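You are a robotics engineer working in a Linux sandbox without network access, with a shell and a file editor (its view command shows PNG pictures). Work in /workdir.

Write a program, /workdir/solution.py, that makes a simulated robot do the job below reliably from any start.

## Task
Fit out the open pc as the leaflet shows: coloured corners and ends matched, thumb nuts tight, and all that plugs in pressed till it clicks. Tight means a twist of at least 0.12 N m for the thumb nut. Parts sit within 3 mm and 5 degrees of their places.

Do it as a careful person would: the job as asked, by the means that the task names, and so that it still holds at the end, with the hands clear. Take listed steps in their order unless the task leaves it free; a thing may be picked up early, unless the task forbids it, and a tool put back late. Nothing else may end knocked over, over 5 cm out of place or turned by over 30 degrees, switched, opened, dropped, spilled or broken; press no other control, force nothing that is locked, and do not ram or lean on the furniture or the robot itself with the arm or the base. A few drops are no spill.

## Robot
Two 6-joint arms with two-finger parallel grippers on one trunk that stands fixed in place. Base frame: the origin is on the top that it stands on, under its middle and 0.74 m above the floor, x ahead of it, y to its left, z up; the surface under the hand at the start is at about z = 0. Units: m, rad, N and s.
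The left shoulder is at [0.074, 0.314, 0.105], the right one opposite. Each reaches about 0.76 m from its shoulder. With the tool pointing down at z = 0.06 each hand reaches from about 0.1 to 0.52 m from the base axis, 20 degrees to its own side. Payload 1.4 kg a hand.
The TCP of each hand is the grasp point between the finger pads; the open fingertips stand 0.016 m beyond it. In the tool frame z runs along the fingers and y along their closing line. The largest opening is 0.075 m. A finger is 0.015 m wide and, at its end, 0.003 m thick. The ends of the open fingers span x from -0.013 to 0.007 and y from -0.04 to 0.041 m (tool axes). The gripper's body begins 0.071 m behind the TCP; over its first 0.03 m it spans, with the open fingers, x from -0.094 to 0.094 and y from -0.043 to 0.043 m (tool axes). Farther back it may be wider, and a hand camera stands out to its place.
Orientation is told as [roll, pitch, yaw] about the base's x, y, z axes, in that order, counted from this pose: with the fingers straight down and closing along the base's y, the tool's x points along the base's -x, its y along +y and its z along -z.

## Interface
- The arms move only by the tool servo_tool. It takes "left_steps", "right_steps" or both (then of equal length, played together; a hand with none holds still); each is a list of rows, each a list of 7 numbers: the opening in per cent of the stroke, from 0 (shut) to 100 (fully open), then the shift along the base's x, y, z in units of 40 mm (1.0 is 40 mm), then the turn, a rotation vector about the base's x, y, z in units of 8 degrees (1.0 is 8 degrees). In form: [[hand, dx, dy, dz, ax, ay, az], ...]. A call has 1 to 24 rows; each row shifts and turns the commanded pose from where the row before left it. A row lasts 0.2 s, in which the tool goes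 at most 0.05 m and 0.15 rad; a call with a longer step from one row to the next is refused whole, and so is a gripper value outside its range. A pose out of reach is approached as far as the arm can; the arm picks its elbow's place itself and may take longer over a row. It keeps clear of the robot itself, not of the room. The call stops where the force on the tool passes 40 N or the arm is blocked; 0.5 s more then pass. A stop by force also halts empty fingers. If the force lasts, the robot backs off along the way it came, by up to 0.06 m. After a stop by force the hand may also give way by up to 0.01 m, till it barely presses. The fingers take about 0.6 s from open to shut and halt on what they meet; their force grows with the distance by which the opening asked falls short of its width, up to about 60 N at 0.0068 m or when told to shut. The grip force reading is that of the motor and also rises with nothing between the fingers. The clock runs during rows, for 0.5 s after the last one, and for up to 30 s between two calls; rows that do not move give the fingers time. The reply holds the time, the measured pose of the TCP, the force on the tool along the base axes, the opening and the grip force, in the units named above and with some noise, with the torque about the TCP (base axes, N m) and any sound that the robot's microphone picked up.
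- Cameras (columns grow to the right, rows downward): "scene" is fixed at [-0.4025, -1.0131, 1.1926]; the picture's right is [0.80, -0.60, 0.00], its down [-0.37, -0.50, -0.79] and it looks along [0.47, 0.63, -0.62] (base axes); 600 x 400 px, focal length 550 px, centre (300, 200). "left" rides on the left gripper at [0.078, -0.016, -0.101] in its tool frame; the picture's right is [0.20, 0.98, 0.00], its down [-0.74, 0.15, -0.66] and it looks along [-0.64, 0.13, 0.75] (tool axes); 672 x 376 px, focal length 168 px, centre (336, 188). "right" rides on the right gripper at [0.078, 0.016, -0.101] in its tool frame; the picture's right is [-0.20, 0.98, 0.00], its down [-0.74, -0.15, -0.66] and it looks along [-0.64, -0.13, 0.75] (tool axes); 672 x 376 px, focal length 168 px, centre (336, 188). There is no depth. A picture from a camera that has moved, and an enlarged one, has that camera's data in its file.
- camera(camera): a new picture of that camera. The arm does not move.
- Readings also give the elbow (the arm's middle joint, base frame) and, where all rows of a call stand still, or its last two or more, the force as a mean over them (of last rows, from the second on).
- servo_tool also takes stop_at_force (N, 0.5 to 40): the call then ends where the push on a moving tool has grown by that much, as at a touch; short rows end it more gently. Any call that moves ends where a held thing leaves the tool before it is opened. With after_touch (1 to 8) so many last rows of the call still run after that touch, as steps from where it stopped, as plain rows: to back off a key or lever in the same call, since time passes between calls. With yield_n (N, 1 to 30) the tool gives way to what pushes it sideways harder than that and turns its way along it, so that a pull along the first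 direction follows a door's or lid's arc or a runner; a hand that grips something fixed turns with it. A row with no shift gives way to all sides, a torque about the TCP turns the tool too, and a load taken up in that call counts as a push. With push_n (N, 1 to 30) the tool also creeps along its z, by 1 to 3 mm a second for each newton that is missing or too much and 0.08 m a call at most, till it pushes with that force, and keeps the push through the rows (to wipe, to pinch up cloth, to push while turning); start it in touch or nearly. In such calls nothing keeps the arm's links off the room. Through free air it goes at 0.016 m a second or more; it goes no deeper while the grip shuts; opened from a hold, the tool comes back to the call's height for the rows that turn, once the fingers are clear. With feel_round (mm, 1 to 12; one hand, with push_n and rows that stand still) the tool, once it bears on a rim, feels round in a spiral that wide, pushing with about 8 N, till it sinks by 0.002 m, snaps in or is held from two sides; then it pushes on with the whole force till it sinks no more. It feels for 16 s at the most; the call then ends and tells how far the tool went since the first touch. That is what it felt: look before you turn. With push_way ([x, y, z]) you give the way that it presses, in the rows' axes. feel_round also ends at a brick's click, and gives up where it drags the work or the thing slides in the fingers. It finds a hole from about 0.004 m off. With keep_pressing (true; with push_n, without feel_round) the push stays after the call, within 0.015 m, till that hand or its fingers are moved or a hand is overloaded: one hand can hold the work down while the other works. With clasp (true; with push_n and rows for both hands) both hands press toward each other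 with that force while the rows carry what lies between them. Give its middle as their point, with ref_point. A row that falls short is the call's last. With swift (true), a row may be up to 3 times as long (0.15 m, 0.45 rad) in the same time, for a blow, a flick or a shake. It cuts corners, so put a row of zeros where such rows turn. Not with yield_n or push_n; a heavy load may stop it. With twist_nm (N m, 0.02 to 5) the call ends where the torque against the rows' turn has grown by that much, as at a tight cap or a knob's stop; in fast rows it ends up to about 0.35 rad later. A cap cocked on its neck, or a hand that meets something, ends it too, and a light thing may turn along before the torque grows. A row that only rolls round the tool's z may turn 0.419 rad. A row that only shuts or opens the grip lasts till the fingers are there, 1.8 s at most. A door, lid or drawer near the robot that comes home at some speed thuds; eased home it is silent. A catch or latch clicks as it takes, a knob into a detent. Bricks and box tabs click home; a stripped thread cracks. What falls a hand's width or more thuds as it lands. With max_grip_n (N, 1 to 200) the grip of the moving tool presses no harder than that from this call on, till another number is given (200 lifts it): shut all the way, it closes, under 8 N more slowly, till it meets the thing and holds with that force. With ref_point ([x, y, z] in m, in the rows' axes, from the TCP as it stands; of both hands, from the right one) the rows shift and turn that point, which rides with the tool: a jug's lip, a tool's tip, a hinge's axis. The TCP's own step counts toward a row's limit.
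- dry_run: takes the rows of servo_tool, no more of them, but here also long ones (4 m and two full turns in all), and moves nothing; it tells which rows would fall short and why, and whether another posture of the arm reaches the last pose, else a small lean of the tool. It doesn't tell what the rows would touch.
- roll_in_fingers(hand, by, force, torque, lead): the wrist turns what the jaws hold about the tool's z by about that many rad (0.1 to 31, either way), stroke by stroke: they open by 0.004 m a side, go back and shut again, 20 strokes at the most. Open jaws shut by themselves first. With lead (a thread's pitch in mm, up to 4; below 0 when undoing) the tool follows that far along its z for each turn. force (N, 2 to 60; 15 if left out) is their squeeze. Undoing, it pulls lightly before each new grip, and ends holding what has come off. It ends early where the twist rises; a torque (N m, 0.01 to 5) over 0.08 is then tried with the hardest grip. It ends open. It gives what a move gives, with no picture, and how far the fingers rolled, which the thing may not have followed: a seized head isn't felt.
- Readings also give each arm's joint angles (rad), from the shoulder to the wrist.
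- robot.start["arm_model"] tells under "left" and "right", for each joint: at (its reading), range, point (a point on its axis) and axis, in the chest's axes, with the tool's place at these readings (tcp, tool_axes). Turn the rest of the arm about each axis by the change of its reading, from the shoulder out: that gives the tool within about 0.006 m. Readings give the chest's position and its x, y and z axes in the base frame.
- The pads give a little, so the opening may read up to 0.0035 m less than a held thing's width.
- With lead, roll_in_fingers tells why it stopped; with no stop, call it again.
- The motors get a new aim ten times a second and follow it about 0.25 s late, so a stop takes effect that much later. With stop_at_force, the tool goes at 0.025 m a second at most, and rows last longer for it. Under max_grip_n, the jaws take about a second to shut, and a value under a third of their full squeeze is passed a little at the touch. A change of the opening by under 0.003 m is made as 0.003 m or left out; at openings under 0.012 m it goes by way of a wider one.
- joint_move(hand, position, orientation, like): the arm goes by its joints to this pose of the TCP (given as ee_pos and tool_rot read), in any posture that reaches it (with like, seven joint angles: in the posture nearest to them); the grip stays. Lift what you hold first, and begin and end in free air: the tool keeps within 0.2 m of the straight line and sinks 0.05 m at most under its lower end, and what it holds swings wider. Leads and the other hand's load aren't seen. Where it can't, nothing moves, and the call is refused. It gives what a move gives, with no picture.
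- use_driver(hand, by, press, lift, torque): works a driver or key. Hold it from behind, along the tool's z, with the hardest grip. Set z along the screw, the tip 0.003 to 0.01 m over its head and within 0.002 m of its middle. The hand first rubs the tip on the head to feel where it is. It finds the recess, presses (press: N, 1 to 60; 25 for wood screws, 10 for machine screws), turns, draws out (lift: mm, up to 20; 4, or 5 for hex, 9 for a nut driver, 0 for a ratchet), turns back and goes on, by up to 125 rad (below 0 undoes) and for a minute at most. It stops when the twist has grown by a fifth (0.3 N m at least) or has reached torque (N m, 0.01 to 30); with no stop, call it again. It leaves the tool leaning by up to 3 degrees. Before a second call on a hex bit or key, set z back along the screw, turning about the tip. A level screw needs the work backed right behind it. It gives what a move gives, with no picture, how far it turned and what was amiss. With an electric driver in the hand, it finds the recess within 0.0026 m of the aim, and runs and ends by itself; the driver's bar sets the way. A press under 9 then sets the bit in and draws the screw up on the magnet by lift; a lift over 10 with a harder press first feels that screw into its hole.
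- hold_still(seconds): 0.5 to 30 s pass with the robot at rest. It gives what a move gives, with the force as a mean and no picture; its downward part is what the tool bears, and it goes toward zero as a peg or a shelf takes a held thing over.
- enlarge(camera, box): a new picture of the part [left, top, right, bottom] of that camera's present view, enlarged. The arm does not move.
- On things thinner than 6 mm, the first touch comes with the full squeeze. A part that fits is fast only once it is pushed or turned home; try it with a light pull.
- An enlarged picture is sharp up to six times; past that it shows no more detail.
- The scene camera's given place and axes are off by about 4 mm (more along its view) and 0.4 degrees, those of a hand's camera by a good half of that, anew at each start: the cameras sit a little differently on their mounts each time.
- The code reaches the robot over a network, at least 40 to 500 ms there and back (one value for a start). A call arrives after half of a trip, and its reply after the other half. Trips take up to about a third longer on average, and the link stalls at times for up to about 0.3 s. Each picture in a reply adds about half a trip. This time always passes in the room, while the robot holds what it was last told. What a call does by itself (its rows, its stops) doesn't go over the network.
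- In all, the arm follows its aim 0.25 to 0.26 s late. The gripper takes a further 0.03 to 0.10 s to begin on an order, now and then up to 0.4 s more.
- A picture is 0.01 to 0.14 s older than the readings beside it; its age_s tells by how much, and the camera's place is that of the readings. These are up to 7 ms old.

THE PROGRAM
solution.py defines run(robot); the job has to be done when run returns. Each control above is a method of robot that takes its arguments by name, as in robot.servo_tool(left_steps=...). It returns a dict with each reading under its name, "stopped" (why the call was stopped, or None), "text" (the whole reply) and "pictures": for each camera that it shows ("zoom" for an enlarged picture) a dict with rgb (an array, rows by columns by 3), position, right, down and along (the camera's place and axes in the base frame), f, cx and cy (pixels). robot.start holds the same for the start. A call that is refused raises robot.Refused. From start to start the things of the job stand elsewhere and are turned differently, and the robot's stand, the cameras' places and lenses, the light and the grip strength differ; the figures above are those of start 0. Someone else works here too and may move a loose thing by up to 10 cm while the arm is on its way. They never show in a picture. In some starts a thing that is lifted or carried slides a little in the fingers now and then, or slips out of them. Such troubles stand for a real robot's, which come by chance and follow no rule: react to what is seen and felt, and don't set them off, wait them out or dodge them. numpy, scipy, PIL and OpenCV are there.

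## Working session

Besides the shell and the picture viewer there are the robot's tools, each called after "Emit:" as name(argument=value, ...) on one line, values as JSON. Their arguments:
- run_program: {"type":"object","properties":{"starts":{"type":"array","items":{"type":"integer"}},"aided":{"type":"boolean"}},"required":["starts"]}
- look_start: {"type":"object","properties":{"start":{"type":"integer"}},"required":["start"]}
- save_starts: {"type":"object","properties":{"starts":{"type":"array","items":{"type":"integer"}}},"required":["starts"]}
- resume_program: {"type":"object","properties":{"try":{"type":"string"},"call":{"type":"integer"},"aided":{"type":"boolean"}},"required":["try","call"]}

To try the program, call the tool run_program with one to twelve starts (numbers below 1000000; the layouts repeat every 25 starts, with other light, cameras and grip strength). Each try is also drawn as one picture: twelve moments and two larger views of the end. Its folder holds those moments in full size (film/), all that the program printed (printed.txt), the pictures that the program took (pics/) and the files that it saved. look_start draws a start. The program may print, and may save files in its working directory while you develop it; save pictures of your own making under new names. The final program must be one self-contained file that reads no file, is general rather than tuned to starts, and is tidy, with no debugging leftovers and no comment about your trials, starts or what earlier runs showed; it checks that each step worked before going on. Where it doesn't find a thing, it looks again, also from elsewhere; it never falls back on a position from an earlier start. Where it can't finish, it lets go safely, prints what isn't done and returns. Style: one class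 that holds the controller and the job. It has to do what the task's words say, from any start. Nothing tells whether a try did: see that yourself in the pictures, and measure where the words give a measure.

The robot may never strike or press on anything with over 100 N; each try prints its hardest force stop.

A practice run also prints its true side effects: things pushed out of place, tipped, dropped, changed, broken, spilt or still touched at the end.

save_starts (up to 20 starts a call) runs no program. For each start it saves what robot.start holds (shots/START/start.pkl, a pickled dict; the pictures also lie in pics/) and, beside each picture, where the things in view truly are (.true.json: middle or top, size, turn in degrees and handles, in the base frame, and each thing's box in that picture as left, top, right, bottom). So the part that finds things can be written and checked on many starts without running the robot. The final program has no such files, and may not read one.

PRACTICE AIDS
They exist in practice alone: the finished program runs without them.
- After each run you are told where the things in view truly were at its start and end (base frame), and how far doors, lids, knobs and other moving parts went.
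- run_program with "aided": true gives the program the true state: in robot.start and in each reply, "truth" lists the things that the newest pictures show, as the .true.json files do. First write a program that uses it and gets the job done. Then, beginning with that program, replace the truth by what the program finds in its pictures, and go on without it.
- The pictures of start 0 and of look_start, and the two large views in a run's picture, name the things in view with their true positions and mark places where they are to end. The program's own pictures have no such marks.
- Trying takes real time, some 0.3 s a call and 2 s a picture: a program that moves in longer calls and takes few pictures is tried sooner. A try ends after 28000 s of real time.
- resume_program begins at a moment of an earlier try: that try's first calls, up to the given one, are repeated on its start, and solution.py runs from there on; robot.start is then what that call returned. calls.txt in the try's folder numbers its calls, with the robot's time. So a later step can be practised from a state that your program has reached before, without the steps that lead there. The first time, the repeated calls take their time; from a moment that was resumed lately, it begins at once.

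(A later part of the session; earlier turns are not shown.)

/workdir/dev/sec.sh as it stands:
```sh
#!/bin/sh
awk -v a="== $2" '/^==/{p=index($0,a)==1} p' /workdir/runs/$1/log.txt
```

```bash
cd /workdir && cat src/g_robot.py
```

```text
# ---------------------------------------------------------------- the job

class Trouble(Exception):
    """A step did not go as planned."""


class Assembler:
    """Drives both arms, keeps track of the things on the table and fits the parts into the PC."""

    def __init__(self, robot):
        self.robot = robot
        self.random = np.random.default_rng(0)
        self.arms = [Record(name=name, side=side, offsets=np.zeros(6), play=np.zeros(6), trim=np.zeros(6),
                            load=None, opening=STROKE, joints=unchain(side, read_pose(robot.start, name)), white=None)
                     for name, side in (("left", 1), ("right", -1))]
        self.clicks = 0    # heard so far, less the pops of what came out again
        self.attempt = None    # the arm last sent to work, and its joint angles there
        self.setbacks = []    # the attempts that failed in the step at hand
        self.note(robot.start)
        for arm in self.arms:
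            arm.aim = read_pose(robot.start, arm.name)
            whole = robot.start["pictures"][arm.name]
            arm.given_mount = arm.mount = inverse(arm.aim) @ camera_pose(whole)
            arm.lens = Record(f=whole["f"], centre=np.array([whole["cx"], whole["cy"]]),
                              size=np.array(whole["rgb"].shape[1::-1]))
        self.stand = np.eye(4)
        self.pc = Record(kind=None, shape=pc_shape(), pose=None, astray=False)
        self.kinds = part_kinds()
        self.things = []
        self.fixtures = relief([(fixtures_shape(), np.eye(4))], np.zeros(MAP_SIZE))[..., 0] * np.float32(1e-4)
        self.clutter = np.zeros(MAP_SIZE // 2, np.float32)
        self.ground = self.fixtures
        self.levels = None

    # ------------------------------------------------------------ where the arms are

    def note(self, reply):
        """Takes in the readings of a reply."""
        for arm in self.arms:
            joints = read_joints(reply, arm.name, arm.side)
            arm.play = np.clip(arm.play - (joints - arm.joints), -PLAY, PLAY)
            arm.joints = joints
            arm.width = reply[arm.name + "_gripper_width"]
            arm.force = np.array(reply[arm.name + "_wrist_force"])
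            arm.torque = np.array(reply[arm.name + "_ft_torque"])
        self.time = reply["time_s"]
        self.clicks += str(reply.get("heard")).count("snap") - str(reply.get("heard")).count("pop")
        return reply

    def other(self, arm):
        return self.arms[arm is self.arms[0]]

    def links(self, arm, joints):
        """Where the arm truly is at these readings."""
        joints = joints + arm.offsets
        links = chain(arm.side, joints + sag(arm.side, joints))
        return Record(tool=self.stand @ links.tool, points=apply(self.stand, links.points))

    def tool(self, arm):
        return self.links(arm, arm.joints + arm.play).tool

    def solve(self, arm, tool):
        """The readings at which the tool truly has this pose."""
        joints = unchain(arm.side, inverse(self.stand) @ tool)
        return joints - sag(arm.side, joints) - arm.offsets

    def reach(self, arm, joints):
        return np.minimum(leeway(joints), leeway(joints + arm.offsets))

    def displaced(self, arm, tool, shifts):
        """The readings that carry the pads from this pose by each shift; the hand turns where a joint is at its limit."""
        start, tools = self.solve(arm, tool), shifted(tool, shifts)
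        low = np.minimum(JOINT_LOW + 0.03 - np.minimum(arm.offsets, 0), start)
        high = np.maximum(JOINT_HIGH - 0.03 - np.maximum(arm.offsets, 0), start)
        joints = np.tile(start, (len(shifts), 1))
        for _ in range(10):
            links, reached = chain(arm.side, joints), self.links(arm, joints).tool
            levers = np.cross(links.axes, apply(links.tool, PAD)[:, None] - links.points)
            slopes = np.concatenate([0.03 * links.axes, levers], -1)
            turns = log_rot(tools[:, :3, :3] @ np.swapaxes(reached[:, :3, :3], 1, 2))
            misses = np.c_[0.03 * turns, apply(tools, PAD) - apply(reached, PAD)][..., None]
            for _ in range(3):
                step = np.linalg.solve(slopes @ np.swapaxes(slopes, 1, 2) + 1e-5 * np.eye(6), slopes @ misses)[..., 0]
                slopes[np.where(step < 0, joints <= low, joints >= high)] = 0
            joints = np.clip(joints + step / np.maximum(length(step) / 0.15, 1)[:, None], low, high)
        return joints

    def present(self, without=()):
        """All that is known to rest on the table or in the PC."""
        held = [arm.load.part for arm in self.arms if arm.load]
        return [thing for thing in [self.pc] + self.things
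                if thing.pose is not None and not any(thing is t for t in [*without, *held])]

    def scene(self, without=()):
        return [(thing.shape, thing.pose) for thing in self.present(without)]

    def chart(self, *without):
        self.levels = relief(self.scene(without), self.ground)

    def room(self, arm, joints, opening, load=None, company=None):
        """The least distance of the arm and its load from the things and from company, at each row of joints."""
        links = self.links(arm, joints)
        hand = hand_skin(arm.side)
        points = hand_points(arm.side, links.tool, opening)
        room = (room_over(self.levels, points, np.where(hand.room > 0, 1, 2.5)) - hand.room).min(-1)
        _, upper, elbow, pitch, wrist, _ = np.moveaxis(links.points[..., None, :], -3, 0)
        limbs = np.concatenate([elbow + k * (pitch - elbow) for k in np.linspace(0, 1, 6)] + [wrist], -2)
        room = np.minimum(room, room_over(self.levels, limbs).min(-1) - 0.04)
        rough = points[..., hand.room > 3 * MM, :]
        if load:
            carried = apply(links.tool @ load.pose, load.part.shape.skin)
            room = np.minimum(room, room_over(self.levels, carried).min(-1))
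            rough = np.concatenate([rough, carried], -2)
        room = np.minimum(room, room_along(upper, elbow, rough).min(-1) - 0.04)
        room = np.minimum(room, 1.5 * room_to_trunk(arm.side, joints, opening))
        if company:
            room = np.minimum(room, self.room_from(company, np.concatenate([points, rough], -2), limbs))
        return room

    def room_from(self, arm, points, limbs):
        """The least distance of each row of points, and of limbs around them, from this arm."""
        links = self.links(arm, arm.joints)
        joints = np.r_[links.points[1:5], [apply(links.tool, [-0.044, 0, -0.1])]]
        bones = list(zip(joints, joints[1:]))
        room = np.min([room_along(a, b, limbs).min(-1) - 0.09 for a, b in bones]
                      + [room_along(a, b, points[..., ::5, :]).min(-1) - 0.055 for a, b in bones[:3]], 0)
        near = length(points[:, 0] - links.tool[:3, 3]) < 0.35
        if near.any():
            local = apply(inverse(links.tool), points[near])
            beside = room_beside(hand_solids(arm.side, round(arm.width, 3)), local)
            if arm.load:
                beside = np.minimum(beside, room_beside(arm.load.part.shape.bulk, apply(inverse(arm.load.pose), local)))
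            room[near] = np.minimum(room[near], beside.min(-1))
        return room

    # ------------------------------------------------------------ moving

    def send(self, arm, aims, rest=0, **options):
        """Commands these read poses, a row each; gives the reply of the last call."""
        aims = np.concatenate([[arm.aim], aims, np.repeat([aims[-1] if len(aims) else arm.aim], rest, 0)])
        moves = gap(aims[:-1], aims[1:])
        counts = np.int32(np.maximum(length(moves[:, :3]) / 0.149, length(moves[:, 3:]) / 0.049)) + 1
        aims = np.concatenate([aims[:1]] + [nudged(aim, np.outer(np.arange(1, count + 1) / count, move))
                                            for aim, move, count in zip(aims, moves, counts)])
        turns = log_rot(aims[1:, :3, :3] @ np.swapaxes(aims[:-1, :3, :3], 1, 2)) / (8 * DEG)
        shifts = np.diff(aims[:, :3, 3], axis=0) / 0.04
        rows = np.c_[np.full(len(turns), arm.opening / STROKE * 100), shifts, turns]
        for first in range(0, len(rows), 24):
            reply = self.note(self.robot.servo_tool(**{arm.name + "_steps": rows[first:first + 24].tolist()}, **options))
            arm.aim = aims[first:first + 25][-1]
            audit(arm, reply)  #dbg
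            reply["halt"] = reply["stopped"] or next((key for key in reply if "out of reach" in key), None)
            if reply["halt"]:
                self.anchor(arm)
                break
        if arm.load and "left the tool" in str(reply["halt"]):
            self.miss_load(arm)
        return reply

    def unhindered(self, arm, reply):
        if reply["halt"]:
            raise Trouble(f"the {arm.name} arm was held up ({reply['halt']})")

    def paced(self, arm, waypoints, pace=1.0):
        """Read poses, a row each, that lead through these joint angles, easing in and out."""
        corners = np.r_[[unchain(arm.side, arm.aim)], waypoints]
        dense = np.concatenate([np.linspace(a, b, 20, endpoint=False) for a, b in zip(corners, corners[1:])]
                               + [corners[-1:]])
        tools = chain(arm.side, dense).tool
        steps = gap(tools[:-1], tools[1:])
        effort = np.r_[0, np.cumsum(np.maximum(length(steps[:, :3]) / 0.145, length(steps[:, 3:]) / 0.045) + 1e-9)]
        count = max(1, math.ceil(effort[-1] / pace + min(1.5, effort[-1])))
        speeds = np.minimum(1, np.minimum(np.arange(count) + 0.8, count - np.arange(count) - 0.3) / 2)
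        speeds = np.minimum(speeds * effort[-1] / speeds.sum(), 1)
        marks = np.cumsum(speeds)
        if marks[-1] < effort[-1] - 1e-6:
            marks = np.linspace(0, effort[-1], count + 1)[1:]
        return chain(arm.side, np.stack([np.interp(marks, effort, column) for column in dense.T], -1)).tool

    def glide(self, arm, waypoints, pace=1.0, rest=0):
        self.unhindered(arm, self.send(arm, self.paced(arm, waypoints, pace), rest))

    def anchor(self, arm):
        """Sets the command to where the hand is, so that it is known from here on."""
        arm.aim = here = chain(arm.side, arm.joints).tool
        angles = Rotation.from_matrix(here[:3, :3] @ DOWNWARD).as_euler("xyz")
        try:
            self.note(self.robot.joint_move(hand=arm.name, position=here[:3, 3].tolist(), orientation=angles.tolist(),
                                            like=np.insert(arm.joints, 2, 0).tolist()))
            trace('anchored', steps(here, chain(arm.side, arm.joints).tool), 'F', arm.force, level=1.5)  #dbg
        except self.robot.Refused as refusal:
            print(f"The {arm.name} arm stays as it is: {refusal}.")

    def room_for(self, arm, joints):
        """The room that the arm, as it now is, would have at each row of joints."""
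        opening = arm.width if arm.load else max(arm.opening, arm.width)
        return self.room(arm, joints, opening, arm.load, self.other(arm))

    def headroom(self, arm, tool):
        """The shift from this pose of the tool, upward or else backward, that gives the arm room to move about."""
        ways = np.r_[[UP], spin(Y, np.array([0, -35, -70, 35]) * DEG)[..., Z] @ -tool[:3, :3].T]
        shifts = (ways[:, None] * np.arange(0, 0.1, 0.01)[:, None]).reshape(-1, 3)
        joints = self.displaced(arm, tool, shifts)
        turned = length(gap(tool, self.links(arm, joints).tool)[:, :3])
        room = self.room_for(arm, joints)
        passable = (leeway(joints) > min(leeway(joints[0]), 0) - 0.01) & (room > min(2 * room[0], room[0], 5 * MM) - 2 * MM)
        open_way = np.minimum.accumulate(passable.reshape(len(ways), -1), 1)
        worth = np.minimum(room, 0.02) - 0.05 * (3 * length(shifts) - 2 * shifts[:, Z] * ~shifts[:, :2].any(1)) - 0.02 * turned
        return shifts[np.where(open_way.ravel(), worth, -1).argmax()]

    def route(self, arm, goal):
        """Waypoints from here to these joint angles that keep the arm clear, or None; ways are grown from both ends."""
        start = arm.joints
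        ends = self.room_for(arm, np.array([start, goal]))
        tips = chain(arm.side, np.array([start, goal])).tool[:, :3, 3]

        def clear(a, b):
            joints = np.linspace(a, b, int(np.abs((b - a) * [2, 2, 2, 1.5, 1, 0.6]).max() / 0.07) + 3)
            away = length(chain(arm.side, joints).tool[:, None, :3, 3] - tips)
            needed = np.minimum(0.022, (ends - 2 * MM + 0.2 * away).min(1))
            if leeway(joints).min() < min(leeway(np.array([a, b])).min(), 0.05) - 0.01:
                return False
            return all((self.room_for(arm, joints[k::3]) >= needed[k::3]).all() for k in range(3))

        if self.reach(arm, goal) < -0.01 or ends[1] < -3 * MM:
            return None
        if clear(start, goal):
            return [goal]
        leaving, arriving = [[start]], [[goal]]
        for k in range(160):
            own, others = (leaving, arriving) if k % 2 else (arriving, leaving)
            way = own[self.random.integers(len(own)) * (k > 12)]
            lifts = self.random.normal([0, -0.25, 0.1, -0.2, 0, 0], [0.25, 0.2, 0.3, 0.25, 0.25, 0.2], (6, 6))
            vias = way[-1] + lifts * self.random.uniform(0.3, 1.2)
            vias = vias[self.reach(arm, vias) > 0.01]
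            via = vias[np.minimum(self.room_for(arm, vias), 0.06).argmax()] if len(vias) else way[-1]
            if len(vias) and clear(way[-1], via):
                own.append(way + [via])
                for rest in [others[0]] + sorted(others[1:], key=lambda rest: length(rest[-1] - via))[:3]:
                    if clear(via, rest[-1]):
                        return (own[-1] + rest[::-1])[::1 if k % 2 else -1][1:]
        return None

    def travel(self, arm, goal, rest=0):
        self.withdraw(arm, self.headroom(arm, self.tool(arm)))
        waypoints = self.route(arm, goal)
        if waypoints is None:
            raise Trouble(f"there is no clear way for the {arm.name} arm")
        self.glide(arm, waypoints, rest=rest)
        arm.trim = np.zeros(6)

    def visit(self, arm, goal, rest):
        """Goes to these joint angles if there is a clear way within the arm's reach; tells whether it got there."""
        waypoints = self.route(arm, goal)
        if waypoints is None:
            return False
        reply = self.send(arm, self.paced(arm, waypoints), rest)
        if reply["stopped"]:
            self.unhindered(arm, reply)
        return not reply["halt"]

    def posture(self, arm, heading, radius, height, tilt):
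        """Joint angles with the hand at this radius and heading (outward is positive) from its shoulder."""
        turn = spin(Z, arm.side * heading)
        place = shoulder(arm.side) * [1, 1, 0] + turn @ [radius, 0, height]
        return unchain(arm.side, pose(turn @ spin(Y, -tilt) @ DOWNWARD, place))

    def parking(self, arm):
        return self.posture(arm, 0.7, 0.18, 0.24, 0.45)

    def park(self, arm):
        goal = self.parking(arm)
        if np.abs(goal - arm.joints).max() > 0.1:
            self.travel(arm, goal)

    def grip(self, arm, opening):
        arm.opening = float(np.clip(opening, 0, STROKE))
        self.send(arm, np.zeros((0, 4, 4)), 1)

    # ------------------------------------------------------------ looking

    def picture(self, arm, middle, zoom):
        """An enlarged picture from this hand, around a pixel of its whole view."""
        size = arm.lens.size
        half = size / 2 / np.clip(zoom, 1.01, 6)
        middle = np.clip(middle, half + 0.01, size - half - 0.01)
        shot = self.robot.enlarge(camera=arm.name, box=[*(middle - half), *(middle + half)])["pictures"]["zoom"]
        joints = unchain(arm.side, camera_pose(shot) @ inverse(arm.given_mount)) + arm.play
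        tool = self.links(arm, joints).tool
        return Record(arm=arm, joints=joints, tool=tool, pose=tool @ arm.mount, own=self.robot_scene(arm, tool),
                      rgb=cv2.GaussianBlur(np.asarray(shot["rgb"], np.uint8), (0, 0), 0.7), white=arm.white,
                      f=shot["f"], centre=np.array([shot["cx"], shot["cy"]]), size=size)

    def robot_scene(self, arm, tool):
        """What a hand's camera may see of the robot: its own fingers and upper arm, and the other arm."""
        other = self.other(arm)
        theirs = self.links(other, other.joints + other.play)
        return ([(fingers_shape(round(arm.width, 4)), tool), (hand_shape(other.side, round(other.width, 4)), theirs.tool)]
                + arm_scene(self.links(arm, arm.joints))[:1] + arm_scene(theirs))

    def look_at(self, arm, points, spare=0.0):
        """A picture from this hand that holds these points, with some m to spare around them."""
        lens = arm.lens
        local = apply(inverse(self.tool(arm) @ arm.mount), points)
        pixels = np.clip(project(lens, local), 0, lens.size)
        extent = np.ptp(pixels, axis=0) + 2 * spare * lens.f / np.median(local[:, Z])
        return self.picture(arm, (pixels.min(0) + pixels.max(0)) / 2, (lens.size / np.maximum(extent, 1)).min())

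    def viewpoints(self, arm, targets, distances, lowest=0.35):
        """Joint angles, spread at random, from which the hand's camera sees a target past its fingers."""
        count = len(targets)
        draw = lambda low, high: self.random.uniform(low, high, count)
        heading, rise = draw(-math.pi, math.pi), np.arcsin(draw(lowest, 1))
        ray = -np.stack([np.cos(rise) * np.cos(heading), np.cos(rise) * np.sin(heading), np.sin(rise)], -1)
        in_camera = axes_from([0, -0.55, 1], [0, 1, 0])
        turn = axes_from(ray, self.random.normal(size=(count, 3))) @ in_camera.T
        joints = self.solve(arm, pose(turn, targets - ray * draw(*distances)[:, None]) @ inverse(arm.mount))
        return joints[(self.reach(arm, joints) > 0.08) & (np.abs(joints[:, 4] - math.pi / 2) < 0.8)]
```

```bash
cd /workdir && sh dev/sec.sh 047_start82 6.1 | cut -c1-200 | grep -v register | head -60; grep -n "^==\|FAILED\|Trying" runs/047_start82/log.txt | cut -c1-150; ls runs/047_start82 runs/047_start82/pics | head -40
```

```text
== 6.1 memory module
[1512] plan memory module holds [19, 24] ends [2.8 5.7] cost 3.1 left insert
[1512] plan memory module holds [24, 1] ends [2.8 5.7] cost 3.2 left insert
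[1517] inspect memory module found 0.59 merit 0.39 [  0.9 132.8 119.9 -23.3   2.4   5.6] at [150.2 -28.6   7.9] rivals 0.13 0.10 0.12 1.00
[1517] plan memory module holds [17, 23] ends [2.8 5.7] cost 10.4 right hand_over
[1517] plan memory module holds [24, 1] ends [2.8 5.7] cost 3.2 left insert
[1521] inspect memory module found 0.56 merit 0.37 [-0.4  0.1 -0.   1.5 -1.   0.3] at [229.4 368.1  11.3] rivals 0.41 0.68
[1529] load memory module views 1 found 0.50 width 6.2 [ 0.1  0.6 -0.1 -0.6 -0.  -0.2]
[1529] plan memory module holds [1] ends [2.8 5.7] cost 2.7 left insert
[1535] PC MOVED [ 0.   0.  -1.3 -3.   1.   0. ]
[1536] load memory module views 2 found 0.52 width 6.2 [-0.2 -0.3 -0.2  0.6 -0.1 -1.6]
[1540] load memory module views 2 found 0.52 width 6.2 [-0.1  0.   0.   0.  -0.  -0.1]
[1554] touch [-0.2 -0.1  0.   0.2  0.2  5.6] F [ 2.5 -1.8  5.3] 
[1556] load memory module views 2 found 0.49 width 6.2 [-0.1  0.  -0.2  0.  -0.   0. ]
[1556]   seen [-0.1  0.   0.2 -0.5 -0.1  6.4] height 6.4 F [ 2.5 -1.8  5.3] rim
[1558] STOPPED stopped in row 2 (left hand): it sank and bears again, or is held from two sides; the commanded pose is now the measured one
[1559] anchored [ 0.  -0.   0.   0.1 -0.2  0. ] F [-0.3  1.4  0.1]
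[1559] felt F [-0.3  1.4  0.1] {'stopped': 'stopped in row 2 (left hand): it sank and bears again, or is held from two sides; the commanded pose is now the measured one', 'time_s': 3538.2, "left joint
4:== 0.0 processor
49:== 1.0 large heat sink
74:== 2.0 thumb nut
141:== 2.1 thumb nut
197:== 2.2 thumb nut
254:== 2.3 thumb nut
308:== 3.0 red cooler fan
333:== 4.0 small heat sink
343:Trying again: the right arm was held up (stopped in row 9 (right hand): the force on the tool passed its limit at 40 N (the readings are from afte
376:== 5.0 case fan
406:== 6.0 memory module
502:Trying again: the memory module does not go home.
592:Trying again: the memory module does not go home.
616:FAILED memory module Budget('calls')
620:== 6.1 memory module
645:== 7.0 network card
694:== 8.0 graphics card
730:== 9.0 disk drive
750:== 9.1 disk drive
769:== 10.0 power supply
runs/047_start82:
calls.txt
film
film.png
log.txt
map.png
pics
printed.txt
raw.pk
solution.py
state_0119_stock.pkl
state_0216_after_0_0.pkl
state_0279_after_1_0.pkl
state_0408_after_2_0.pkl
state_0543_after_2_1.pkl
state_0664_after_2_2.pkl
state_0801_after_2_3.pkl
state_0884_after_3_0.pkl
state_0911_trouble.pkl
state_1019_after_4_0.pkl
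state_1072_after_5_0.pkl
state_1256_trouble.pkl
state_1417_trouble.pkl
state_1512_after_6_0.pkl
state_1562_after_6_1.pkl
state_1680_after_7_0.pkl
state_1785_after_8_0.pkl
state_1836_after_9_0.pkl
state_1890_after_9_1.pkl
state_1952_after_10_0.pkl
stockviews.pk
v0124_inspect0.jpg
v0133_load0.jpg
v0134_load0.jpg
v0139_base0.jpg
v0140_base0.jpg
v0140_load0.jpg
v0140_load1.jpg
v0148_load0.jpg
v0148_load1.jpg
```

```bash
cd /workdir && cat src/c_models.py; cat src/f_plan.py
```

```text
SIGNS = list(itertools.product((1, -1), (1, -1)))
FIRM = 35.5    # N, a little under the force at which the arms stop by themselves
SOCKET = (50.1, 44.6)
STUDS = [(SOCKET[0] + 37.5 * i, SOCKET[1] + 37.5 * j) for i, j in SIGNS]


def span(middle, half):
    return middle - half, middle + half


def pc_shape():
    """The case and its board, in mm: x away from the robot, y to the left."""
    x, y = SOCKET
    solids = walls("black", (-110, 110), (-143, 143), (0, 33.8), 2.5)
    solids += box("metal", (-107.5, 107.5), (-140.5, 140.5), (0, 6))
    solids += box("green", (-103.3, 103.3), (-57.5, 137), (10.4, 12))
    solids += box("blue", (-27, -19.4), (22, 115.4), (12, 20))
    solids += box("white", (-79.2, -71.5), (78.3, 111.3), (12, 20))
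    solids += box("ochre", span(x, 17.1), span(y, 17.1), (12, 19))
    solids += prism("yellow", [(33.3, 77.7), (17, 77.7), (17, 61.4)], (12, 12.2))
    for i, j in SIGNS:
        solids += box("black", (x + 19.3 * i, x + 22.3 * i), (y + 13.2 * j, y + 22.3 * j), (12, 21.8))
        solids += box("black", (x + 13.2 * i, x + 22.3 * i), (y + 19.3 * j, y + 22.3 * j), (12, 21.8))
    for x, y in [(5.1 + 11 * k, 99.7) for k in range(9)] + [(-56.1, 73.7 + 12 * k) for k in range(4)]:
        solids += rod("metal", x, y, [(12, 3.05), (18.7, 3.05)], 12)
    for x, y in STUDS:
        solids += rod("ochre", x, y, [(12, 4.15), (26.8, 4.15)], 12)
        solids += rod("metal", x, y, [(26.8, 2.55), (38.5, 2.55), (40.3, 1.3)], 12)
    for y in (-20.8, -46.7):
        solids += box("black", (-48, 92.1), span(y, 4.3), (12, 20))
        solids += box("white", (92.1, 98.1), span(y, 4.3), (12, 23.6))
    for y in (-82.7, -118.7):
        solids += walls("black", (-104.1, 1.4), span(y, 8), (6, 28), 1.6)
        solids += box("yellow", (1.4, 4.2), span(y, 8), (6, 28))
        solids += box("black", (-102.5, -49), span(y, 6.4), (6, 11)) + box("black", (-4, -0.2), span(y, 6.4), (6, 11))
    solids += walls("metal", (11, 103.6), (-129.2, -72.1), (6, 20), 1.7)
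    solids += walls("black", (18.6, 81.6), (111.7, 133.9), (12, 28), 1.7)
    solids += walls("black", (-96.7, -59.7), (-52.4, -15.4), (12, 18.2), 1.7)
    return body(solids)


def rack_shape():
    """The slotted foam holder."""
    solids = box("pink", (-135, 135), (-80, 80), (0, 8))
    for x in (-118, -74, -28, 28):
        solids += box("pink", span(x, 14.5), (-74.5, 74.5), (8, 17))
    for x in (71, 117):
        solids += walls("pink", span(x, 11.5), (-57, 57), (8, 28), 4)
    return body(solids)


def mat_shape():
    """The pegged foam holder."""
    solids = box("pink", (-100, 100), (-50, 50), (0, 8)) + box("pink", (-68, -42), (-34, -8), (8, 20))
    solids += walls("pink", (16.4, 84.2), (-39.4, -12.6), (8, 20), 4)
    for x in (-78, -34, 10, 54):
        solids += rod("white", x, 30.4, [(8, 2), (18.5, 2)], 8)
    return body(solids)


def leaflet_shape():
    """A leaflet leaning back, from the middle of its foot."""
    return body([hull("paper", [(x + k, y, z) for x, z in ((0, 0), (157, 271)) for y in (-211, 211) for k in (0, 2)])])


# The parts, each turned as it sits in the PC, with its origin under the middle of what plugs in.

def processor_shape():
    return body(box("green", (-18.8, 18.8), (-18.8, 18.8), (0, 2)) + box("metal", (-17.4, 17.4), (-17.4, 17.4), (2, 4.7))
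                + prism("yellow", [(-16.6, 16.6), (-3.4, 16.6), (-16.6, 3.4)], (4.7, 4.8)))


def large_sink_shape():
    solids = box("metal", (-17, 17), (-17, 17), (0, 2.7)) + box("metal", (-45, 45), (-45, 45), (2.7, 5.7))
    for k in range(14):
        solids += box("metal", (-28, 28), span(-27 + 54 * k / 13, 1), (5.7, 27.6))
    for i, j in SIGNS:
        solids += rod("any", 37.5 * i, 37.5 * j, [(5.7, 3.6), (5.8, 3.6)])
        solids += rod("black", 22.5 * i, 22.5 * j, [(27.6, 2), (32, 2), (34.8, 0.7)], 12)
    return body(solids)


def nut_shape():
    return body(rod("yellow", 0, 0, [(0, 5.4), (26.1, 5.4)], 24) + rod("yellow", 0, 0, [(26.1, 8.35), (38, 8.15)], 24))


def cooler_fan_shape():
    solids = box("black", (-28, 28), (-28, 28), (0, 15))
    solids += rod("any", 0, 0, [(-0.05, 26), (15.05, 26)], 32) + rod("red", 0, 0, [(-0.1, 11), (15.1, 11)], 24)
    for i, j in SIGNS:
        solids += rod("any", 22.5 * i, 22.5 * j, [(-0.05, 2.5), (15.05, 2.5)], 12)
    return body(solids)


def case_fan_shape():
    return body(box("black", (-28, 28), (-7.5, 7.5), (0, 56)) + rod("any", 0, 28, [(-7.55, 26), (7.55, 26)], 32, Y)
                + rod("white", 0, 28, [(-7.6, 11), (7.6, 11)], 24, Y))


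def small_sink_shape():
    solids = box("blue", (-15, 15), (-15, 15), (0, 3))
    for k in range(7):
        solids += box("blue", (-15, 15), span(-13.8 + 4.6 * k, 1.2), (3, 20))
    return body(solids)


def memory_shape():
    return body(box("red", (-66, 44.2), (-3.3, 3.3), (6.1, 35.5)) + box("white", (44.2, 66), (-3.5, 3.5), (6.1, 35.5))
                + box("yellow", (-65.7, 65.7), (-0.8, 0.8), (0, 6.1)))


def graphics_shape():
    solids = box("black", (-0.8, 0.8), (-66, 66.5), (6.7, 61)) + box("yellow", (-0.8, 0.8), (-42.7, 42.7), (0, 6.7))
    solids += box("purple", (-13.4, -0.8), (-61.3, 48.1), (7.5, 60.2)) + box("metal", (-14.8, 3.3), (66.5, 67.7), (6.7, 64.7))
    solids += rod("black", -11.4, 33.5, [(-13.5, 22.1), (-13.4, 22.1)], 24, X)
    return body(solids + rod("metal", -11.4, 33.5, [(-13.6, 8.2), (-13.5, 8.2)], 16, X))


def network_shape():
    solids = box("green", (-0.8, 0.8), (-34.9, 40.3), (6.7, 52.8)) + box("yellow", (-0.8, 0.8), (-12.3, 12.3), (0, 6.7))
    solids += box("green", (-9.2, -0.8), (-26.8, 13.7), (8.7, 52.1)) + box("metal", (-14.8, 3.3), (40.3, 41.5), (6.7, 56.7))
    return body(solids + box("metal", (-12.4, -0.8), (18.3, 40.3), (7, 26.4)))


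def drive_shape():
    solids = box("metal", (-49.9, 49.9), (-4.7, 4.7), (4.8, 70.6)) + box("black", (3, 43), (-2.8, 2.8), (0, 4.8))
    return body(solids + box("black", (-49.9, 26.1), (-4.7, 4.7), (70.6, 74.1))
                + box("yellow", (26.1, 49.9), (-4.7, 4.7), (70.6, 74.1)))


def supply_shape():
    solids = box("slate", (-42.5, 42.5), (-25, 25), (0, 55)) + box("white", (-34, 34), (-25.1, 25.1), (18, 40))
    for k in range(-5, 6):
        solids += box("black", span(6.7 * k, 1.5), (-17, 17), (55, 55.1))
    return body(solids)


def site(x, y, z, axis, width, depth, cost=0):
    """A place to grip: its middle, the axis along which the jaws close, its width, and how far the tips go past it.

    A cost marks one that is only for want of a better."""
    return Record(point=np.array([x, y, z]) * MM, axis=axis, width=width * MM, depth=depth * MM, cost=cost)


def kind(name, shape, marks, seats=(), sites=(), entry=0, symmetry=1, doubles=(), heights=(0, 8), rests=(0,),
         stands=False, base=None, force=6, clicks=False, proud=0):
    """A kind of thing.

    marks are the paints by which it is spotted, doubles the quarter turns after which it looks much
    the same, heights those of what it may rest on and rests its leans about y there. It enters its
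    seats in the PC, or on another part as its base, over entry mm, in any of symmetry turns, and is
    pressed with up to force N; a nut then stands proud mm over its seat. One that stands can be set down."""
    turns = pose(spin(Z, np.arange(symmetry) * 2 * math.pi / symmetry))
    usual = spin(Y, np.array(rests) * DEG)
    return Record(name=name, shape=shape, marks=marks, seats=np.array(seats) * MM, entry=entry * MM, turns=turns,
                  skin=skin(shape.solids, 5 * MM), grips=grips_of(shape, sites, turns), doubles=doubles, heights=heights,
                  rests=usual, usual=usual, leans=int(any(rests)), stands=stands, base=base,
                  force=force, clicks=clicks, proud=proud * MM, slant=(12 if proud else 4) * DEG, round=symmetry > 4)


def tumbled(kind):
    """The same kind of thing after a fall: it may lie on any side, and in the PC as well."""
    sides = np.r_[kind.rests, spin(Y, np.array([0, 90, -90, 180]) * DEG), spin(X, np.array([90, -90]) * DEG)]
    return kind if kind.leans > 1 else Record(**{**vars(kind), "rests": sides, "leans": 2, "heights": (0, 0, 8, 12, 20, 30)})


@functools.lru_cache(1)
def part_kinds():
    """The parts in the leaflet's order."""
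    return [
        kind("processor", processor_shape(), ["yellow"], [(*SOCKET, 19)],
             [site(0, 0, 0.8, axis, 37.6, depth) for axis in (X, Y) for depth in (2.5, 4.5)]
             + [site(x, y, 2.4, Z, 4.7, 4, 2) for x, y in ((11, 0), (-11, 0), (0, 11), (0, -11))],
             entry=3, doubles=(1, 2, 3), heights=(20,), stands=True),
        kind("large heat sink", large_sink_shape(), ["metal"], [(*SOCKET, 24)],
             [site(0, 0, 18, axis, 56, 7) for axis in (X, Y)] + [site(0, 0, 1.3, axis, 34, 0.5, 6) for axis in (X, Y)]
             + [site(x, y, 4.2, Z, 3, 5, 4) for x, y in ((38, 0), (0, 38))]
             + [site(0, 16, 20, X, 56, 7, 1), site(16, 0, 20, Y, 56, 7, 1)],
             entry=14, symmetry=2, doubles=(1,), heights=(0,), stands=True),
        kind("thumb nut", nut_shape(), ["yellow"], [(*stud, 29.8) for stud in STUDS],
             [site(0, 0, 32, Y, 16.6, 4.5), site(0, 0, 8, Y, 10.8, 3.5), site(0, 0, 14, Y, 10.8, 3.5)],
             entry=10.5, symmetry=8, doubles=(2,), heights=(0, 0, 8), rests=(83.6,), force=2, proud=4.2),
        kind("red cooler fan", cooler_fan_shape(), ["red"], [(*SOCKET, 51.6)],
             [site(0, 0, 8, Y, 56, 4), site(-19, 0, 8, Y, 56, 4, 1), site(19, 0, 8, Y, 56, 4, 1), site(21, 21, 7.5, Z, 15, 6, 2)],
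             entry=7, symmetry=4, stands=True, base="large heat sink", force=FIRM, clicks=True),
        kind("small heat sink", small_sink_shape(), ["blue"], [(-78.2, -33.9, 13)],
             [site(0, 0, 13, axis, 30, 5) for axis in (X, Y)] + [site(x, 0, 15, Y, 30, 4, 1) for x in (-9, 9)]
             + [site(0, y, 15, X, 30, 4, 1) for y in (-9, 9)] + [site(0, 0, 10, Z, 20, 4, 2)],
             entry=5.2, symmetry=2, doubles=(1,), stands=True, force=FIRM, clicks=True),
        kind("case fan", case_fan_shape(), ["black"], [(50.1, 122.8, 12)],
             [site(0, 0, 44, X, 56, 8)] + [site(x, 0, 47, Y, 15, 9) for x in (0, 20)] + [site(20, 0, 14, Y, 15, 6)]
             + [site(0, 0, z, X, 56, 4, 0.5) for z in (10, 28, 46)] + [site(x, 0, 28, Z, 56, 4, 0.5) for x in (0, 18)],
             entry=16, symmetry=2, heights=(8,), force=12),
        kind("memory module", memory_shape(), ["red"], [(22.05, y, 13.5) for y in (-20.5, -46.4)],
             [site(x, 0, 26, Y, 6.6, 8) for x in (0, -20, 20, -48, 48)]
             + [site(x, 0, 17.75, Z, 35.5, 3, 1) for x in (0, -30, 30, -55, 55)],
             entry=6.5, doubles=(2,), heights=(11,), force=FIRM, clicks=True),
        kind("network card", network_shape(), ["green"], [(-75.35, 94.8, 13.5)],
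             [site(-4.15, y, 39, X, 9.9, 8) for y in (0, -16)] + [site(-4.15, -12, 20, X, 9.9, 6, 1)]
             + [site(-2, 0, 26.25, Z, 52.5, 5), site(-2, 26, 29.55, Z, 45.9, 5), site(-2, -23, 29.55, Z, 45.9, 5)]
             + [site(-9, 40.9, 42, Y, 1.2, 4, 6)],
             entry=6.5, doubles=(1, 2, 3), heights=(0, 10), rests=(0, -90, -90), force=FIRM, clicks=True),
        kind("graphics card", graphics_shape(), ["black", "purple", "yellow"], [(-23.2, 68.7, 13.5)],
             [site(-6.25, y, 46, X, 14.1, 9) for y in (0, -22, 22, -48)] + [site(-6.25, y, 20, X, 14.1, 7, 1) for y in (-40, 30)]
             + [site(-3, y, 30.25, Z, 60.5, 6) for y in (0, -32, 32)]
             + [site(-3, y, 33.55, Z, 53.9, 5) for y in (-54, 54)] + [site(-8, 67.1, z, Y, 1.2, 4, 6) for z in (20, 36, 52)],
             entry=6.5, doubles=(2,), heights=(0, 10), rests=(0, -90, -90), force=FIRM, clicks=True),
        kind("disk drive", drive_shape(), ["yellow"], [(-51.35, y, 6.2) for y in (-82.7, -118.7)],
             [site(x, 0, 58, Y, 9.4, 10) for x in (0, -16, 16, -32, 32)] + [site(x, 0, 24, Y, 9.4, 10) for x in (-30, 0, 30)]
             + [site(x, 0, 66, Y, 9.4, 6, 1) for x in (-42, 42)] + [site(x, 0, 39.45, Z, 69.3, 3.5, 3) for x in (-12, -36)],
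             entry=22, doubles=(2,), heights=(8,), force=FIRM, clicks=True),
        kind("power supply", supply_shape(), ["slate", "black"], [(57.3, -100.65, 6)],
             [site(x, 0, 42, Y, 50, 9) for x in (0, -16, 16)] + [site(x, 0, 46, Y, 50, 8, 1) for x in (-32, 32)]
             + [site(x, 0, 12, Y, 50, 8, 1) for x in (0, -25, 25)] + [site(x, 12, 27.5, Z, 55, 8, 1) for x in (0, -25, 25)],
             entry=14, symmetry=2, heights=(0,), stands=True, force=12),
    ]


def holder_kinds():
    return [kind(name, shape, ["pink"], doubles=(2,), heights=(0,))
            for name, shape in (("slotted holder", rack_shape()), ("pegged holder", mat_shape()))]


def homes_of(holder, part):
    """The poses, in a holder's axes, of the places that it has for such a part."""
    places = {("slotted holder", "memory module"): [(-117.5, 0, 11, -90), (-73.5, 0, 11, -90)],
              ("slotted holder", "disk drive"): [(117, 0, 8, -90), (70.5, 0, 8, -90)],
              ("slotted holder", "network card"): [(-28, 0, 10, 0)],
              ("slotted holder", "graphics card"): [(28, 0, 10, 0)],
              ("pegged holder", "processor"): [(-55.5, -22, 20, 90)],
              ("pegged holder", "case fan"): [(49.5, -26, 8, 0)]}.get((holder.kind.name, part.kind.name), [])
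    return [pose(spin(Z, place[3] * DEG), np.array(place[:3]) * MM) for place in places]

# ---------------------------------------------------------------- planning

HOVER = 0.04
BACK = pose(position=[0, 0, -HOVER])
PECKS = np.array([0, 0, 1.2, 1.5]) * MM    # how far beside its seat a part is aimed, touch after touch
FEEL = 8    # N, with which a part is felt into its seat
PITCH = 0.8 * MM
TIGHT = 0.17    # N m
CLEAR = 0.27    # the share of its edges that are found where a thing shows clearly
THIN = 2.5 * MM    # a grip up to this width can't be told from an empty one by the opening
REGRIP = 4    # what a change of grip costs a plan
SETBACKS = 12    # borne in one step before it is given up
PATIENCE = 7200    # s, after which the job is given up


def cheapest(costs):
    """The indices of the finite costs, the lowest first."""
    return np.argsort(costs)[:np.isfinite(costs).sum()]


def grip_of(load):
    return as_grips([(inverse(load.pose), load.width, 0)])


def slack_of(frame, slide=1):
    """The covariance of a step of a part that was gripped to have this pose in the tool's axes, and may have slid."""
    across = math.sqrt(slide)
    return about(pose(position=-PAD) @ frame, doubt([across, 3 * slide, across], [2 * slide, 0.8 * across, 2 * slide]))


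def holding(load, frame, height):
    """The tool's pose at which a held part is this high over a pose."""
    return shifted(frame, height * UP) @ inverse(load.pose)


def varied(grips, costs, count):
    """The indices of cheap grips of which no two are much alike."""
    return thin_out(grips.pose[:len(costs)], costs, [PAD, [0, 0, -0.06], [-0.05, 0, -0.03]], count, 0.016)


def passing_costs(first, second):
    """What it costs to pass a part from each of the first grips to each of the second."""
    room = room_between(first, second)
    return np.where(room > 2 * MM, REGRIP + 6 * MM / np.maximum(room, MM), np.inf)


@functools.lru_cache(2)
def meeting_poses(side):
    """Tool poses, spread at random, that an arm reaches with ease in the air between the two arms."""
    random = np.random.default_rng(1)
    tools = pose(Rotation.from_quat(random.normal(size=(40000, 4))).as_matrix(),
                 random.uniform([0.17, -0.12, 0.1], [0.42, 0.12, 0.32], (40000, 3)))
    return tools[leeway(unchain(side, tools)) > 0.15][:4000]
```

```bash
cd /workdir && sh dev/sec.sh 047_start82 6.1 | cut -c1-200 | grep -v register | tail -n +17; cat src/j_plan.py
```

```text
[1559] anchored [ 0.  -0.   0.   0.1 -0.2  0. ] F [-0.3  1.4  0.1]
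[1559] felt F [-0.3  1.4  0.1] {'stopped': 'stopped in row 2 (left hand): it sank and bears again, or is held from two sides; the commanded pose is now the measured one', 'time_s': 3538.2, "left joint

    # ------------------------------------------------------------ choosing grips

    def rate(self, arm, tools, widths, openings, rise):
        """What it costs to have the hand at each of these poses, to work its fingers there and to lift it from there."""
        joints = self.solve(arm, tools)
        ease = np.minimum(self.reach(arm, joints), self.reach(arm, self.solve(arm, shifted(tools, rise * UP))))
        chosen = np.nonzero((ease > 0.03) & (tools[:, Z, Z] < -0.5) & (np.abs(tools[:, Z, Y]) < 0.8))[0]
        other, hand = self.other(arm), hand_skin(arm.side)
        parked = Record(**{**vars(other), "joints": self.parking(other), "load": None})
        costs, ends = np.full(len(tools), np.inf), hand.points[:, Z] > 0
        for batch in np.array_split(chosen, len(chosen) // 100 + 1) if len(chosen) else []:
            across = np.linspace(widths[batch] + 4 * MM, openings[batch], 4, endpoint=False)[..., None, None]
            tips = apply(tools[batch], hand.points[ends] + hand.opens[ends] * across)
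            room = np.minimum(self.room(arm, joints[batch], openings[batch], None, parked),
                              room_over(self.levels, tips, 2.5).min((0, 2)) + 0.5 * MM)
            costs[batch] = np.where(room > 0.5 * MM, 4 * MM / (np.abs(room) + MM) + 0.04 / ease[batch], np.inf)
        return costs + self.distrust(arm, joints)

    def distrust(self, arm, joints):
        """What it costs to come near postures in which something went wrong; it also makes the plans vary."""
        near = [3 * np.exp(-(length(joints - tried) / 0.4) ** 2) for who, tried in filter(None, self.setbacks) if who is arm]
        return sum(near) + 0.5 * len(self.setbacks) * self.random.random(len(joints))

    def rate_picks(self, arm, kind, frames, grips):
        """What it costs to pick a part up or set it down, for each of its poses and each grip."""
        tools = frames[:, None] @ grips.pose
        lever = length((apply(tools, PAD) - apply(frames, kind.shape.middle)[:, None])[..., :2])
        costs = self.rate(arm, tools.reshape(-1, 4, 4), *np.tile([grips.width, grips.opening], len(frames)), 0.5 * HOVER)
        return costs.reshape(lever.shape) + grips.cost + (lever / 0.06) ** 2 + 2 * (1 + tools[..., Z, Z])

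    def rate_seats(self, arm, kind, frames, grips):
        """What it costs to press a part home, for each of its poses there and each grip."""
        tools = (frames[:, None] @ grips.pose).reshape(-1, 4, 4)
        costs = self.rate(arm, tools, *np.tile([grips.width, grips.opening], len(frames)), kind.entry + 0.012)
        lead = deflection(arm.side, self.solve(arm, tools), -kind.force * UP)
        costs += 30 * np.maximum((lead / MOST_LEAD).max(1) - 0.85, 0) + (2 + kind.force / 6) * (1 + tools[:, Z, Z])
        lever = length(apply(grips.pose, PAD)[:, :2])
        askew = (lever / (0.012 + 0.25 * kind.shape.high[:2].max())) ** 2 * (0.25 + kind.force / 48)
        jams = 0.13 / kind.entry * (kind.clicks & (lever > 0.026))
        return costs.reshape(len(frames), -1) + grips.cost + askew + jams

    def raised(self, frame, grips):
        """The grips for a part that lies in this pose, raised where the fingertips would meet what is under it."""
        tips = apply(frame @ grips.pose, fingertips(grips.opening))
        rise = np.clip(1.2 * MM - room_over(self.levels, tips - 0.01 * UP).min(1) - 0.01, 0, 3 * MM)
        grips = grips.copy()
        grips.pose = grips.approach = shifted(grips.pose, rise[:, None] * frame[Z, :3])
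        grips.cost += rise / (2 * MM)
        return grips

    def picks(self, arm, part, askew):
        """A part's grips with what it costs to pick it up in each.

        If need be the fingers close askew and wider, and so turn the part into the grip."""
        grips = self.raised(part.pose, part.kind.grips)
        grips.cost = self.rate_picks(arm, part.kind, part.pose[None], grips)[0]
        upper = np.nonzero((part.pose @ grips.pose)[:, Z, Z] < -0.3)[0]
        if askew and len(upper):
            index = self.random.choice(upper, 12000)
            steps = self.random.uniform(-1, 1, (len(index), 6)) * [25 * DEG, 4 * DEG, 30 * DEG, 3 * MM, 2 * MM, 0]
            steps *= self.random.random((len(index), 1)) ** 0.5
            trials = part.kind.grips[index]
            trials.pose = nudged(trials.pose @ pose(position=PAD), steps) @ pose(position=-PAD)
            trials.cost += 2 + (length(steps[:, :3]) / (14 * DEG)) ** 2
            near = np.nonzero(self.reach(arm, self.solve(arm, part.pose @ trials.pose)) > 0.03)[0][:2500]
            index, trials = index[near], self.raised(part.pose, trials[near])
            points = apply(inverse(trials.pose), part.kind.skin)
            for _ in range(5):
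                tight = room_to_hand(points, trials.opening[:, None]).min(1, initial=1) < 2 * MM
                trials.opening = np.minimum(trials.opening + 4 * MM * tight, STROKE)
            index, trials = index[~tight], self.raised(part.pose, trials[~tight])
            costs = self.rate_picks(arm, part.kind, part.pose[None], trials)[0]
            for k in cheapest(costs):
                if costs[k] < grips.cost[index[k]]:
                    grips[index[k]] = (*grips[index[k]].item()[:2], costs[k], trials.pose[k], trials.opening[k])
        return grips

    def seat_poses(self, kind, seat):
        return self.pc.pose @ pose(position=seat) @ kind.turns

    def plan(self, part, seat, askew=False):
        """The cheapest way to bring a part to its seat: its cost, the first arm and grip, and what follows."""
        kind, count = part.kind, len(part.kind.turns)
        self.chart(part)
        seats = self.seat_poses(kind, seat)
        best, holds, ends = Record(cost=np.inf), {}, {}
        for arm in self.arms:
            ends[arm.name] = np.tile(self.rate_seats(arm, kind, seats, kind.grips[:len(kind.grips) // count]).min(0), count)
            if arm.load:
                grips = grip_of(arm.load)
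                costs = self.rate_seats(arm, kind, seats, grips).min(0)
            elif self.other(arm).load:
                continue
            else:
                grips = self.picks(arm, part, askew)
                costs = grips.cost + ends[arm.name]
            if costs.min() < best.cost:
                best = Record(cost=costs.min(), arm=arm, grip=grips[costs.argmin()], then=functools.partial(self.insert, arm, seat))
            holds[arm.name] = grips[varied(grips, grips.cost, 24)]
        for planner in (self.plan_relay, self.plan_handovers):
            best = planner(kind, holds, ends, best)
        trace('plan', kind.name, 'holds', [len(h) for h in holds.values()], 'ends', np.array([e.min() for e in ends.values()]), 'cost %.1f' % best.cost, *([best.arm.name, best.then.func.__name__] if best.cost < 99 else []))  #dbg
        if best.cost > 15 and not askew and not any(arm.load for arm in self.arms):
            return self.plan(part, seat, True)
        return best

    def easier_places(self, part):
        """Shifts by which a part can slide over the table, and what it then costs to pick it up."""
        shape = part.shape
        ways = (self.pc.pose[:3, :3] @ spin(Z, np.arange(0, 360, 2.5) * DEG))[..., X]
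        shifts = ways[:, None] * np.r_[0:0.06:0.005, 0.06:0.28:0.01][:, None]
        core = apply(part.pose, np.clip(shape.skin, *np.sort([shape.low + 5 * MM, shape.high - 5 * MM], 0)))
        solid = cv2.morphologyEx(self.ground, cv2.MORPH_OPEN, np.ones((7, 7)))
        room = room_over(relief(self.scene([part]), solid), core + shifts[..., None, :], 9)
        free = np.minimum.accumulate((room < 0).sum(-1) <= (room[0, 0] < 0).sum(), 1) & (length(shifts) > 0.015)
        shifts, costs = shifts[free], 10 * length(shifts[free]) + 2 - 80 * np.clip(room[free], 0, 0.025).mean(-1)
        kept = thin_out(pose(position=shifts), costs, np.zeros((1, 3)), 30, 0.025)
        flat = bedded(part.kind, part.pose, 45 * DEG)
        frames, grips = shifted(flat, shifts[kept]), self.raised(flat, part.kind.grips)
        picks = [self.rate_picks(arm, part.kind, frames, grips) for arm in self.arms] if len(kept) else np.zeros((2, 0, 4))
        remote = lambda frames: np.min([length(frames[..., :3, 3] - shoulder(side)) for side in (1, -1)], 0)
        nearer = np.where(remote(frames) < remote(part.pose) - 0.02, 40 * remote(frames), np.inf) if remote(part.pose) > 0.55 else np.inf
        picks = np.sort(np.hstack(picks))[:, :4]
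        return shifts[kept], costs[kept] + np.minimum(np.minimum(picks, picks[:, :1] + 4).mean(1), nearer)

    def plan_shove(self, part):
        """The cheapest way to slide a part, under the shut fingertips or before them, to where it is easy to pick up."""
        self.chart(part)
        middle, points = apply(part.pose, part.shape.middle), apply(part.pose, part.shape.skin)
        foot = middle * [1, 1, 0]
        top = foot - room_over(relief([(part.shape, part.pose)], 0 * self.ground), foot) * UP
        shifts, onward = self.easier_places(part)
        onward += 2 * REGRIP
        turns = axes_from(self.random.normal([0, 0, -1], [0.8, 0.8, 0], (20000, 3)), self.random.normal(size=(20000, 3)))
        turns = turns[(turns[:, Z] @ (hand_skin(1).points[::5] - TIP * UP).T).min(1) > -0.008]
        best = Record(cost=np.inf)
        for k, arm in itertools.product(cheapest(onward)[:12], self.arms):
            way = unit(shifts[k])
            behind = ((middle - points) @ way)[np.abs(np.cross(way, points - middle)[:, Z]) < 0.012].max(initial=0)
            rolls = part.kind.round and abs(way @ part.pose[:3, Z]) < 0.95
            rear = foot + (points[:, Z].min() + 5 * MM) * UP - (behind + 0.011) * way
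            for tip, shift in [(rear, shifts[k] + 6 * MM * way), (top, shifts[k])][:(2 - rolls) * (onward[k] + 2 < best.cost)]:
                tools = pose(turns, tip - TIP * turns[..., Z])
                tools = tools[self.reach(arm, self.solve(arm, tools)) > 0.03][:800]
                tools = tools[(tip is top) | (room_to_hand(apply(inverse(tools), points), 0).min(1) > 3 * MM)]
                costs = 2 * (1 + tools[:, Z, Z]) + onward[k] + (tip is top)
                for share in (0, 1, 0.33, 0.67):
                    left = np.isfinite(costs)
                    if left.any():
                        costs[left] += self.rate(arm, shifted(tools[left], share * shift), *np.zeros((2, left.sum())), 0.01) / 4
                if costs.min(initial=np.inf) < best.cost:
                    best = Record(cost=costs.min(), arm=arm, tool=tools[costs.argmin()], shift=shift)
        trace('shove', part.kind.name, 'cost %.1f' % best.cost, *([best.arm.name, 'tip', apply(best.tool, TIP * UP) / MM, 'tilt %.0f' % (math.acos(-best.tool[Z, Z]) / DEG), best.shift / MM] if best.cost < 99 else []))  #dbg
        return best

    def free_spots(self, radius, count, least=5 * MM):
        """Places where the table is bare within this radius, the handiest for both arms first."""
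        places = np.array([(x, y, 0) for x in np.arange(0.1, 0.5, 0.015) for y in np.arange(-0.5, 0.5, 0.015)])
        disc = np.array([spin(Z, angle)[:, X] * r for angle in np.arange(0, 6.28, 0.3) for r in np.arange(0, radius, 0.006)])
        room = room_over(self.levels, places[:, None] + disc + 2 * MM * UP, 20).min(1)
        awkward = np.max([length(places - shoulder(side)) for side in (1, -1)], 0) - 4 * room + (room < 5 * MM)
        spots = []
        for place in places[np.argsort(awkward)][room[np.argsort(awkward)] > least]:
            if len(spots) < count and all(length(place - spot) > 0.04 for spot in spots):
                spots.append(place)
        return np.reshape(spots, (-1, 3))

    def plan_relay(self, kind, holds, ends, best):
        """The best plan, or a cheaper one in which the part is set down on the table and taken up anew."""
        if not kind.stands or best.cost < 2 + REGRIP:
            return best
        places = self.free_spots(length(kind.shape.high[:2]) + 0.006, 6)
        spots = pose(spin(Z, np.arange(12) * 30 * DEG), places[:, None]).reshape(-1, 4, 4)
        onward = np.full(len(spots), np.inf)
        for arm in self.arms if len(spots) else []:
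            chosen = varied(kind.grips, ends[arm.name][:len(kind.grips) // len(kind.turns)], 8)
            if len(chosen):
                costs = self.rate_picks(arm, kind, spots, self.raised(spots[0], kind.grips[chosen])) + ends[arm.name][chosen]
                onward = np.minimum(onward, costs.min(1))
        for arm in self.arms if len(spots) else []:
            grips = holds.get(arm.name, [])[:12]
            if len(grips):
                costs = self.rate_picks(arm, kind, spots, grips) + onward[:, None] + REGRIP
                spot, k = np.unravel_index(costs.argmin(), costs.shape)
                if costs.min() < best.cost:
                    best = Record(cost=costs.min(), arm=arm, grip=grips[k], then=functools.partial(self.set_down, arm, spots[spot]))
        return best

    def plan_handovers(self, kind, holds, ends, best):
        """The best plan, or a cheaper one in which the hands pass the part to each other once or more."""
        least = min(grips.cost.min(initial=np.inf) for grips in holds.values())
        awkward = kind.grips.cost + (length(apply(kind.grips.pose, PAD) - kind.shape.middle) / 0.06) ** 2
        for passes in range(3):
            onward = {}
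            for giver in self.arms:
                ahead = ends[self.other(giver).name]
                chosen = varied(kind.grips, np.where(least + REGRIP + ahead < best.cost, ahead, np.inf), 60)
                grips, own = kind.grips[chosen], holds.get(giver.name, kind.grips[:0])
                costs = own.cost[:, None] + passing_costs(own, grips) + ahead[chosen]
                for i, j in zip(*np.unravel_index(cheapest(costs.ravel())[:12], costs.shape)) if costs.size else []:
                    joints = self.meeting(giver, kind, own[i], grips[j]) if costs[i, j] < best.cost else None
                    if joints is not None:
                        best = Record(cost=costs[i, j], arm=giver, grip=own[i],
                                      then=functools.partial(self.hand_over, giver, joints, grips[j]))
                onward[giver.name] = grips, ahead[chosen]
            if passes == 2 or best.cost < least + (passes + 2) * REGRIP + 2:
                break
            between = self.random.permutation(len(kind.grips))[:300]
            ends = {name: np.full(len(kind.grips), np.inf) for name in ends}
            for name, (grips, ahead) in onward.items():
                costs = passing_costs(kind.grips[between], grips[:24]) + ahead[:24]
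                ends[name][between] = awkward[between] + costs.min(1, initial=np.inf)
        return best

    def meeting(self, giver, kind, held, grip):
        """The giver's joint angles at which the other hand can come to this grip, or None."""
        taker = self.other(giver)
        tools = meeting_poses(giver.side)
        theirs = tools @ inverse(held.pose) @ grip.pose
        gives, takes = (self.solve(arm, np.stack([own, own @ BACK], 1)) for arm, own in ((giver, tools), (taker, theirs)))
        ease = np.minimum(self.reach(giver, gives), self.reach(taker, takes)).min(1)
        doubts = self.distrust(giver, gives[:, 0]) + self.distrust(taker, takes[:, 1])
        load = Record(part=kind, pose=inverse(held.pose))
        for k in cheapest(np.where(ease > 0.08, 0.6 * tools[:, Z, 3] - np.minimum(ease, 0.3) + 0.05 * doubts, np.inf))[:80]:
            if self.room(giver, gives[k], held.width, load).min() > 0.025 < self.room(taker, takes[k], grip.width).min():
                posed = lambda arm, joints, width: Record(**{**vars(arm), "joints": joints, "load": None, "width": width})
                if min(self.room(giver, gives[k], held.width, None, posed(taker, takes[k, 0], grip.width)).min(),
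                       self.room(taker, takes[k], grip.width, None, posed(giver, gives[k, 0], held.width)).min()) > 2 * MM:
                    return gives[k, 0]
        return None
```

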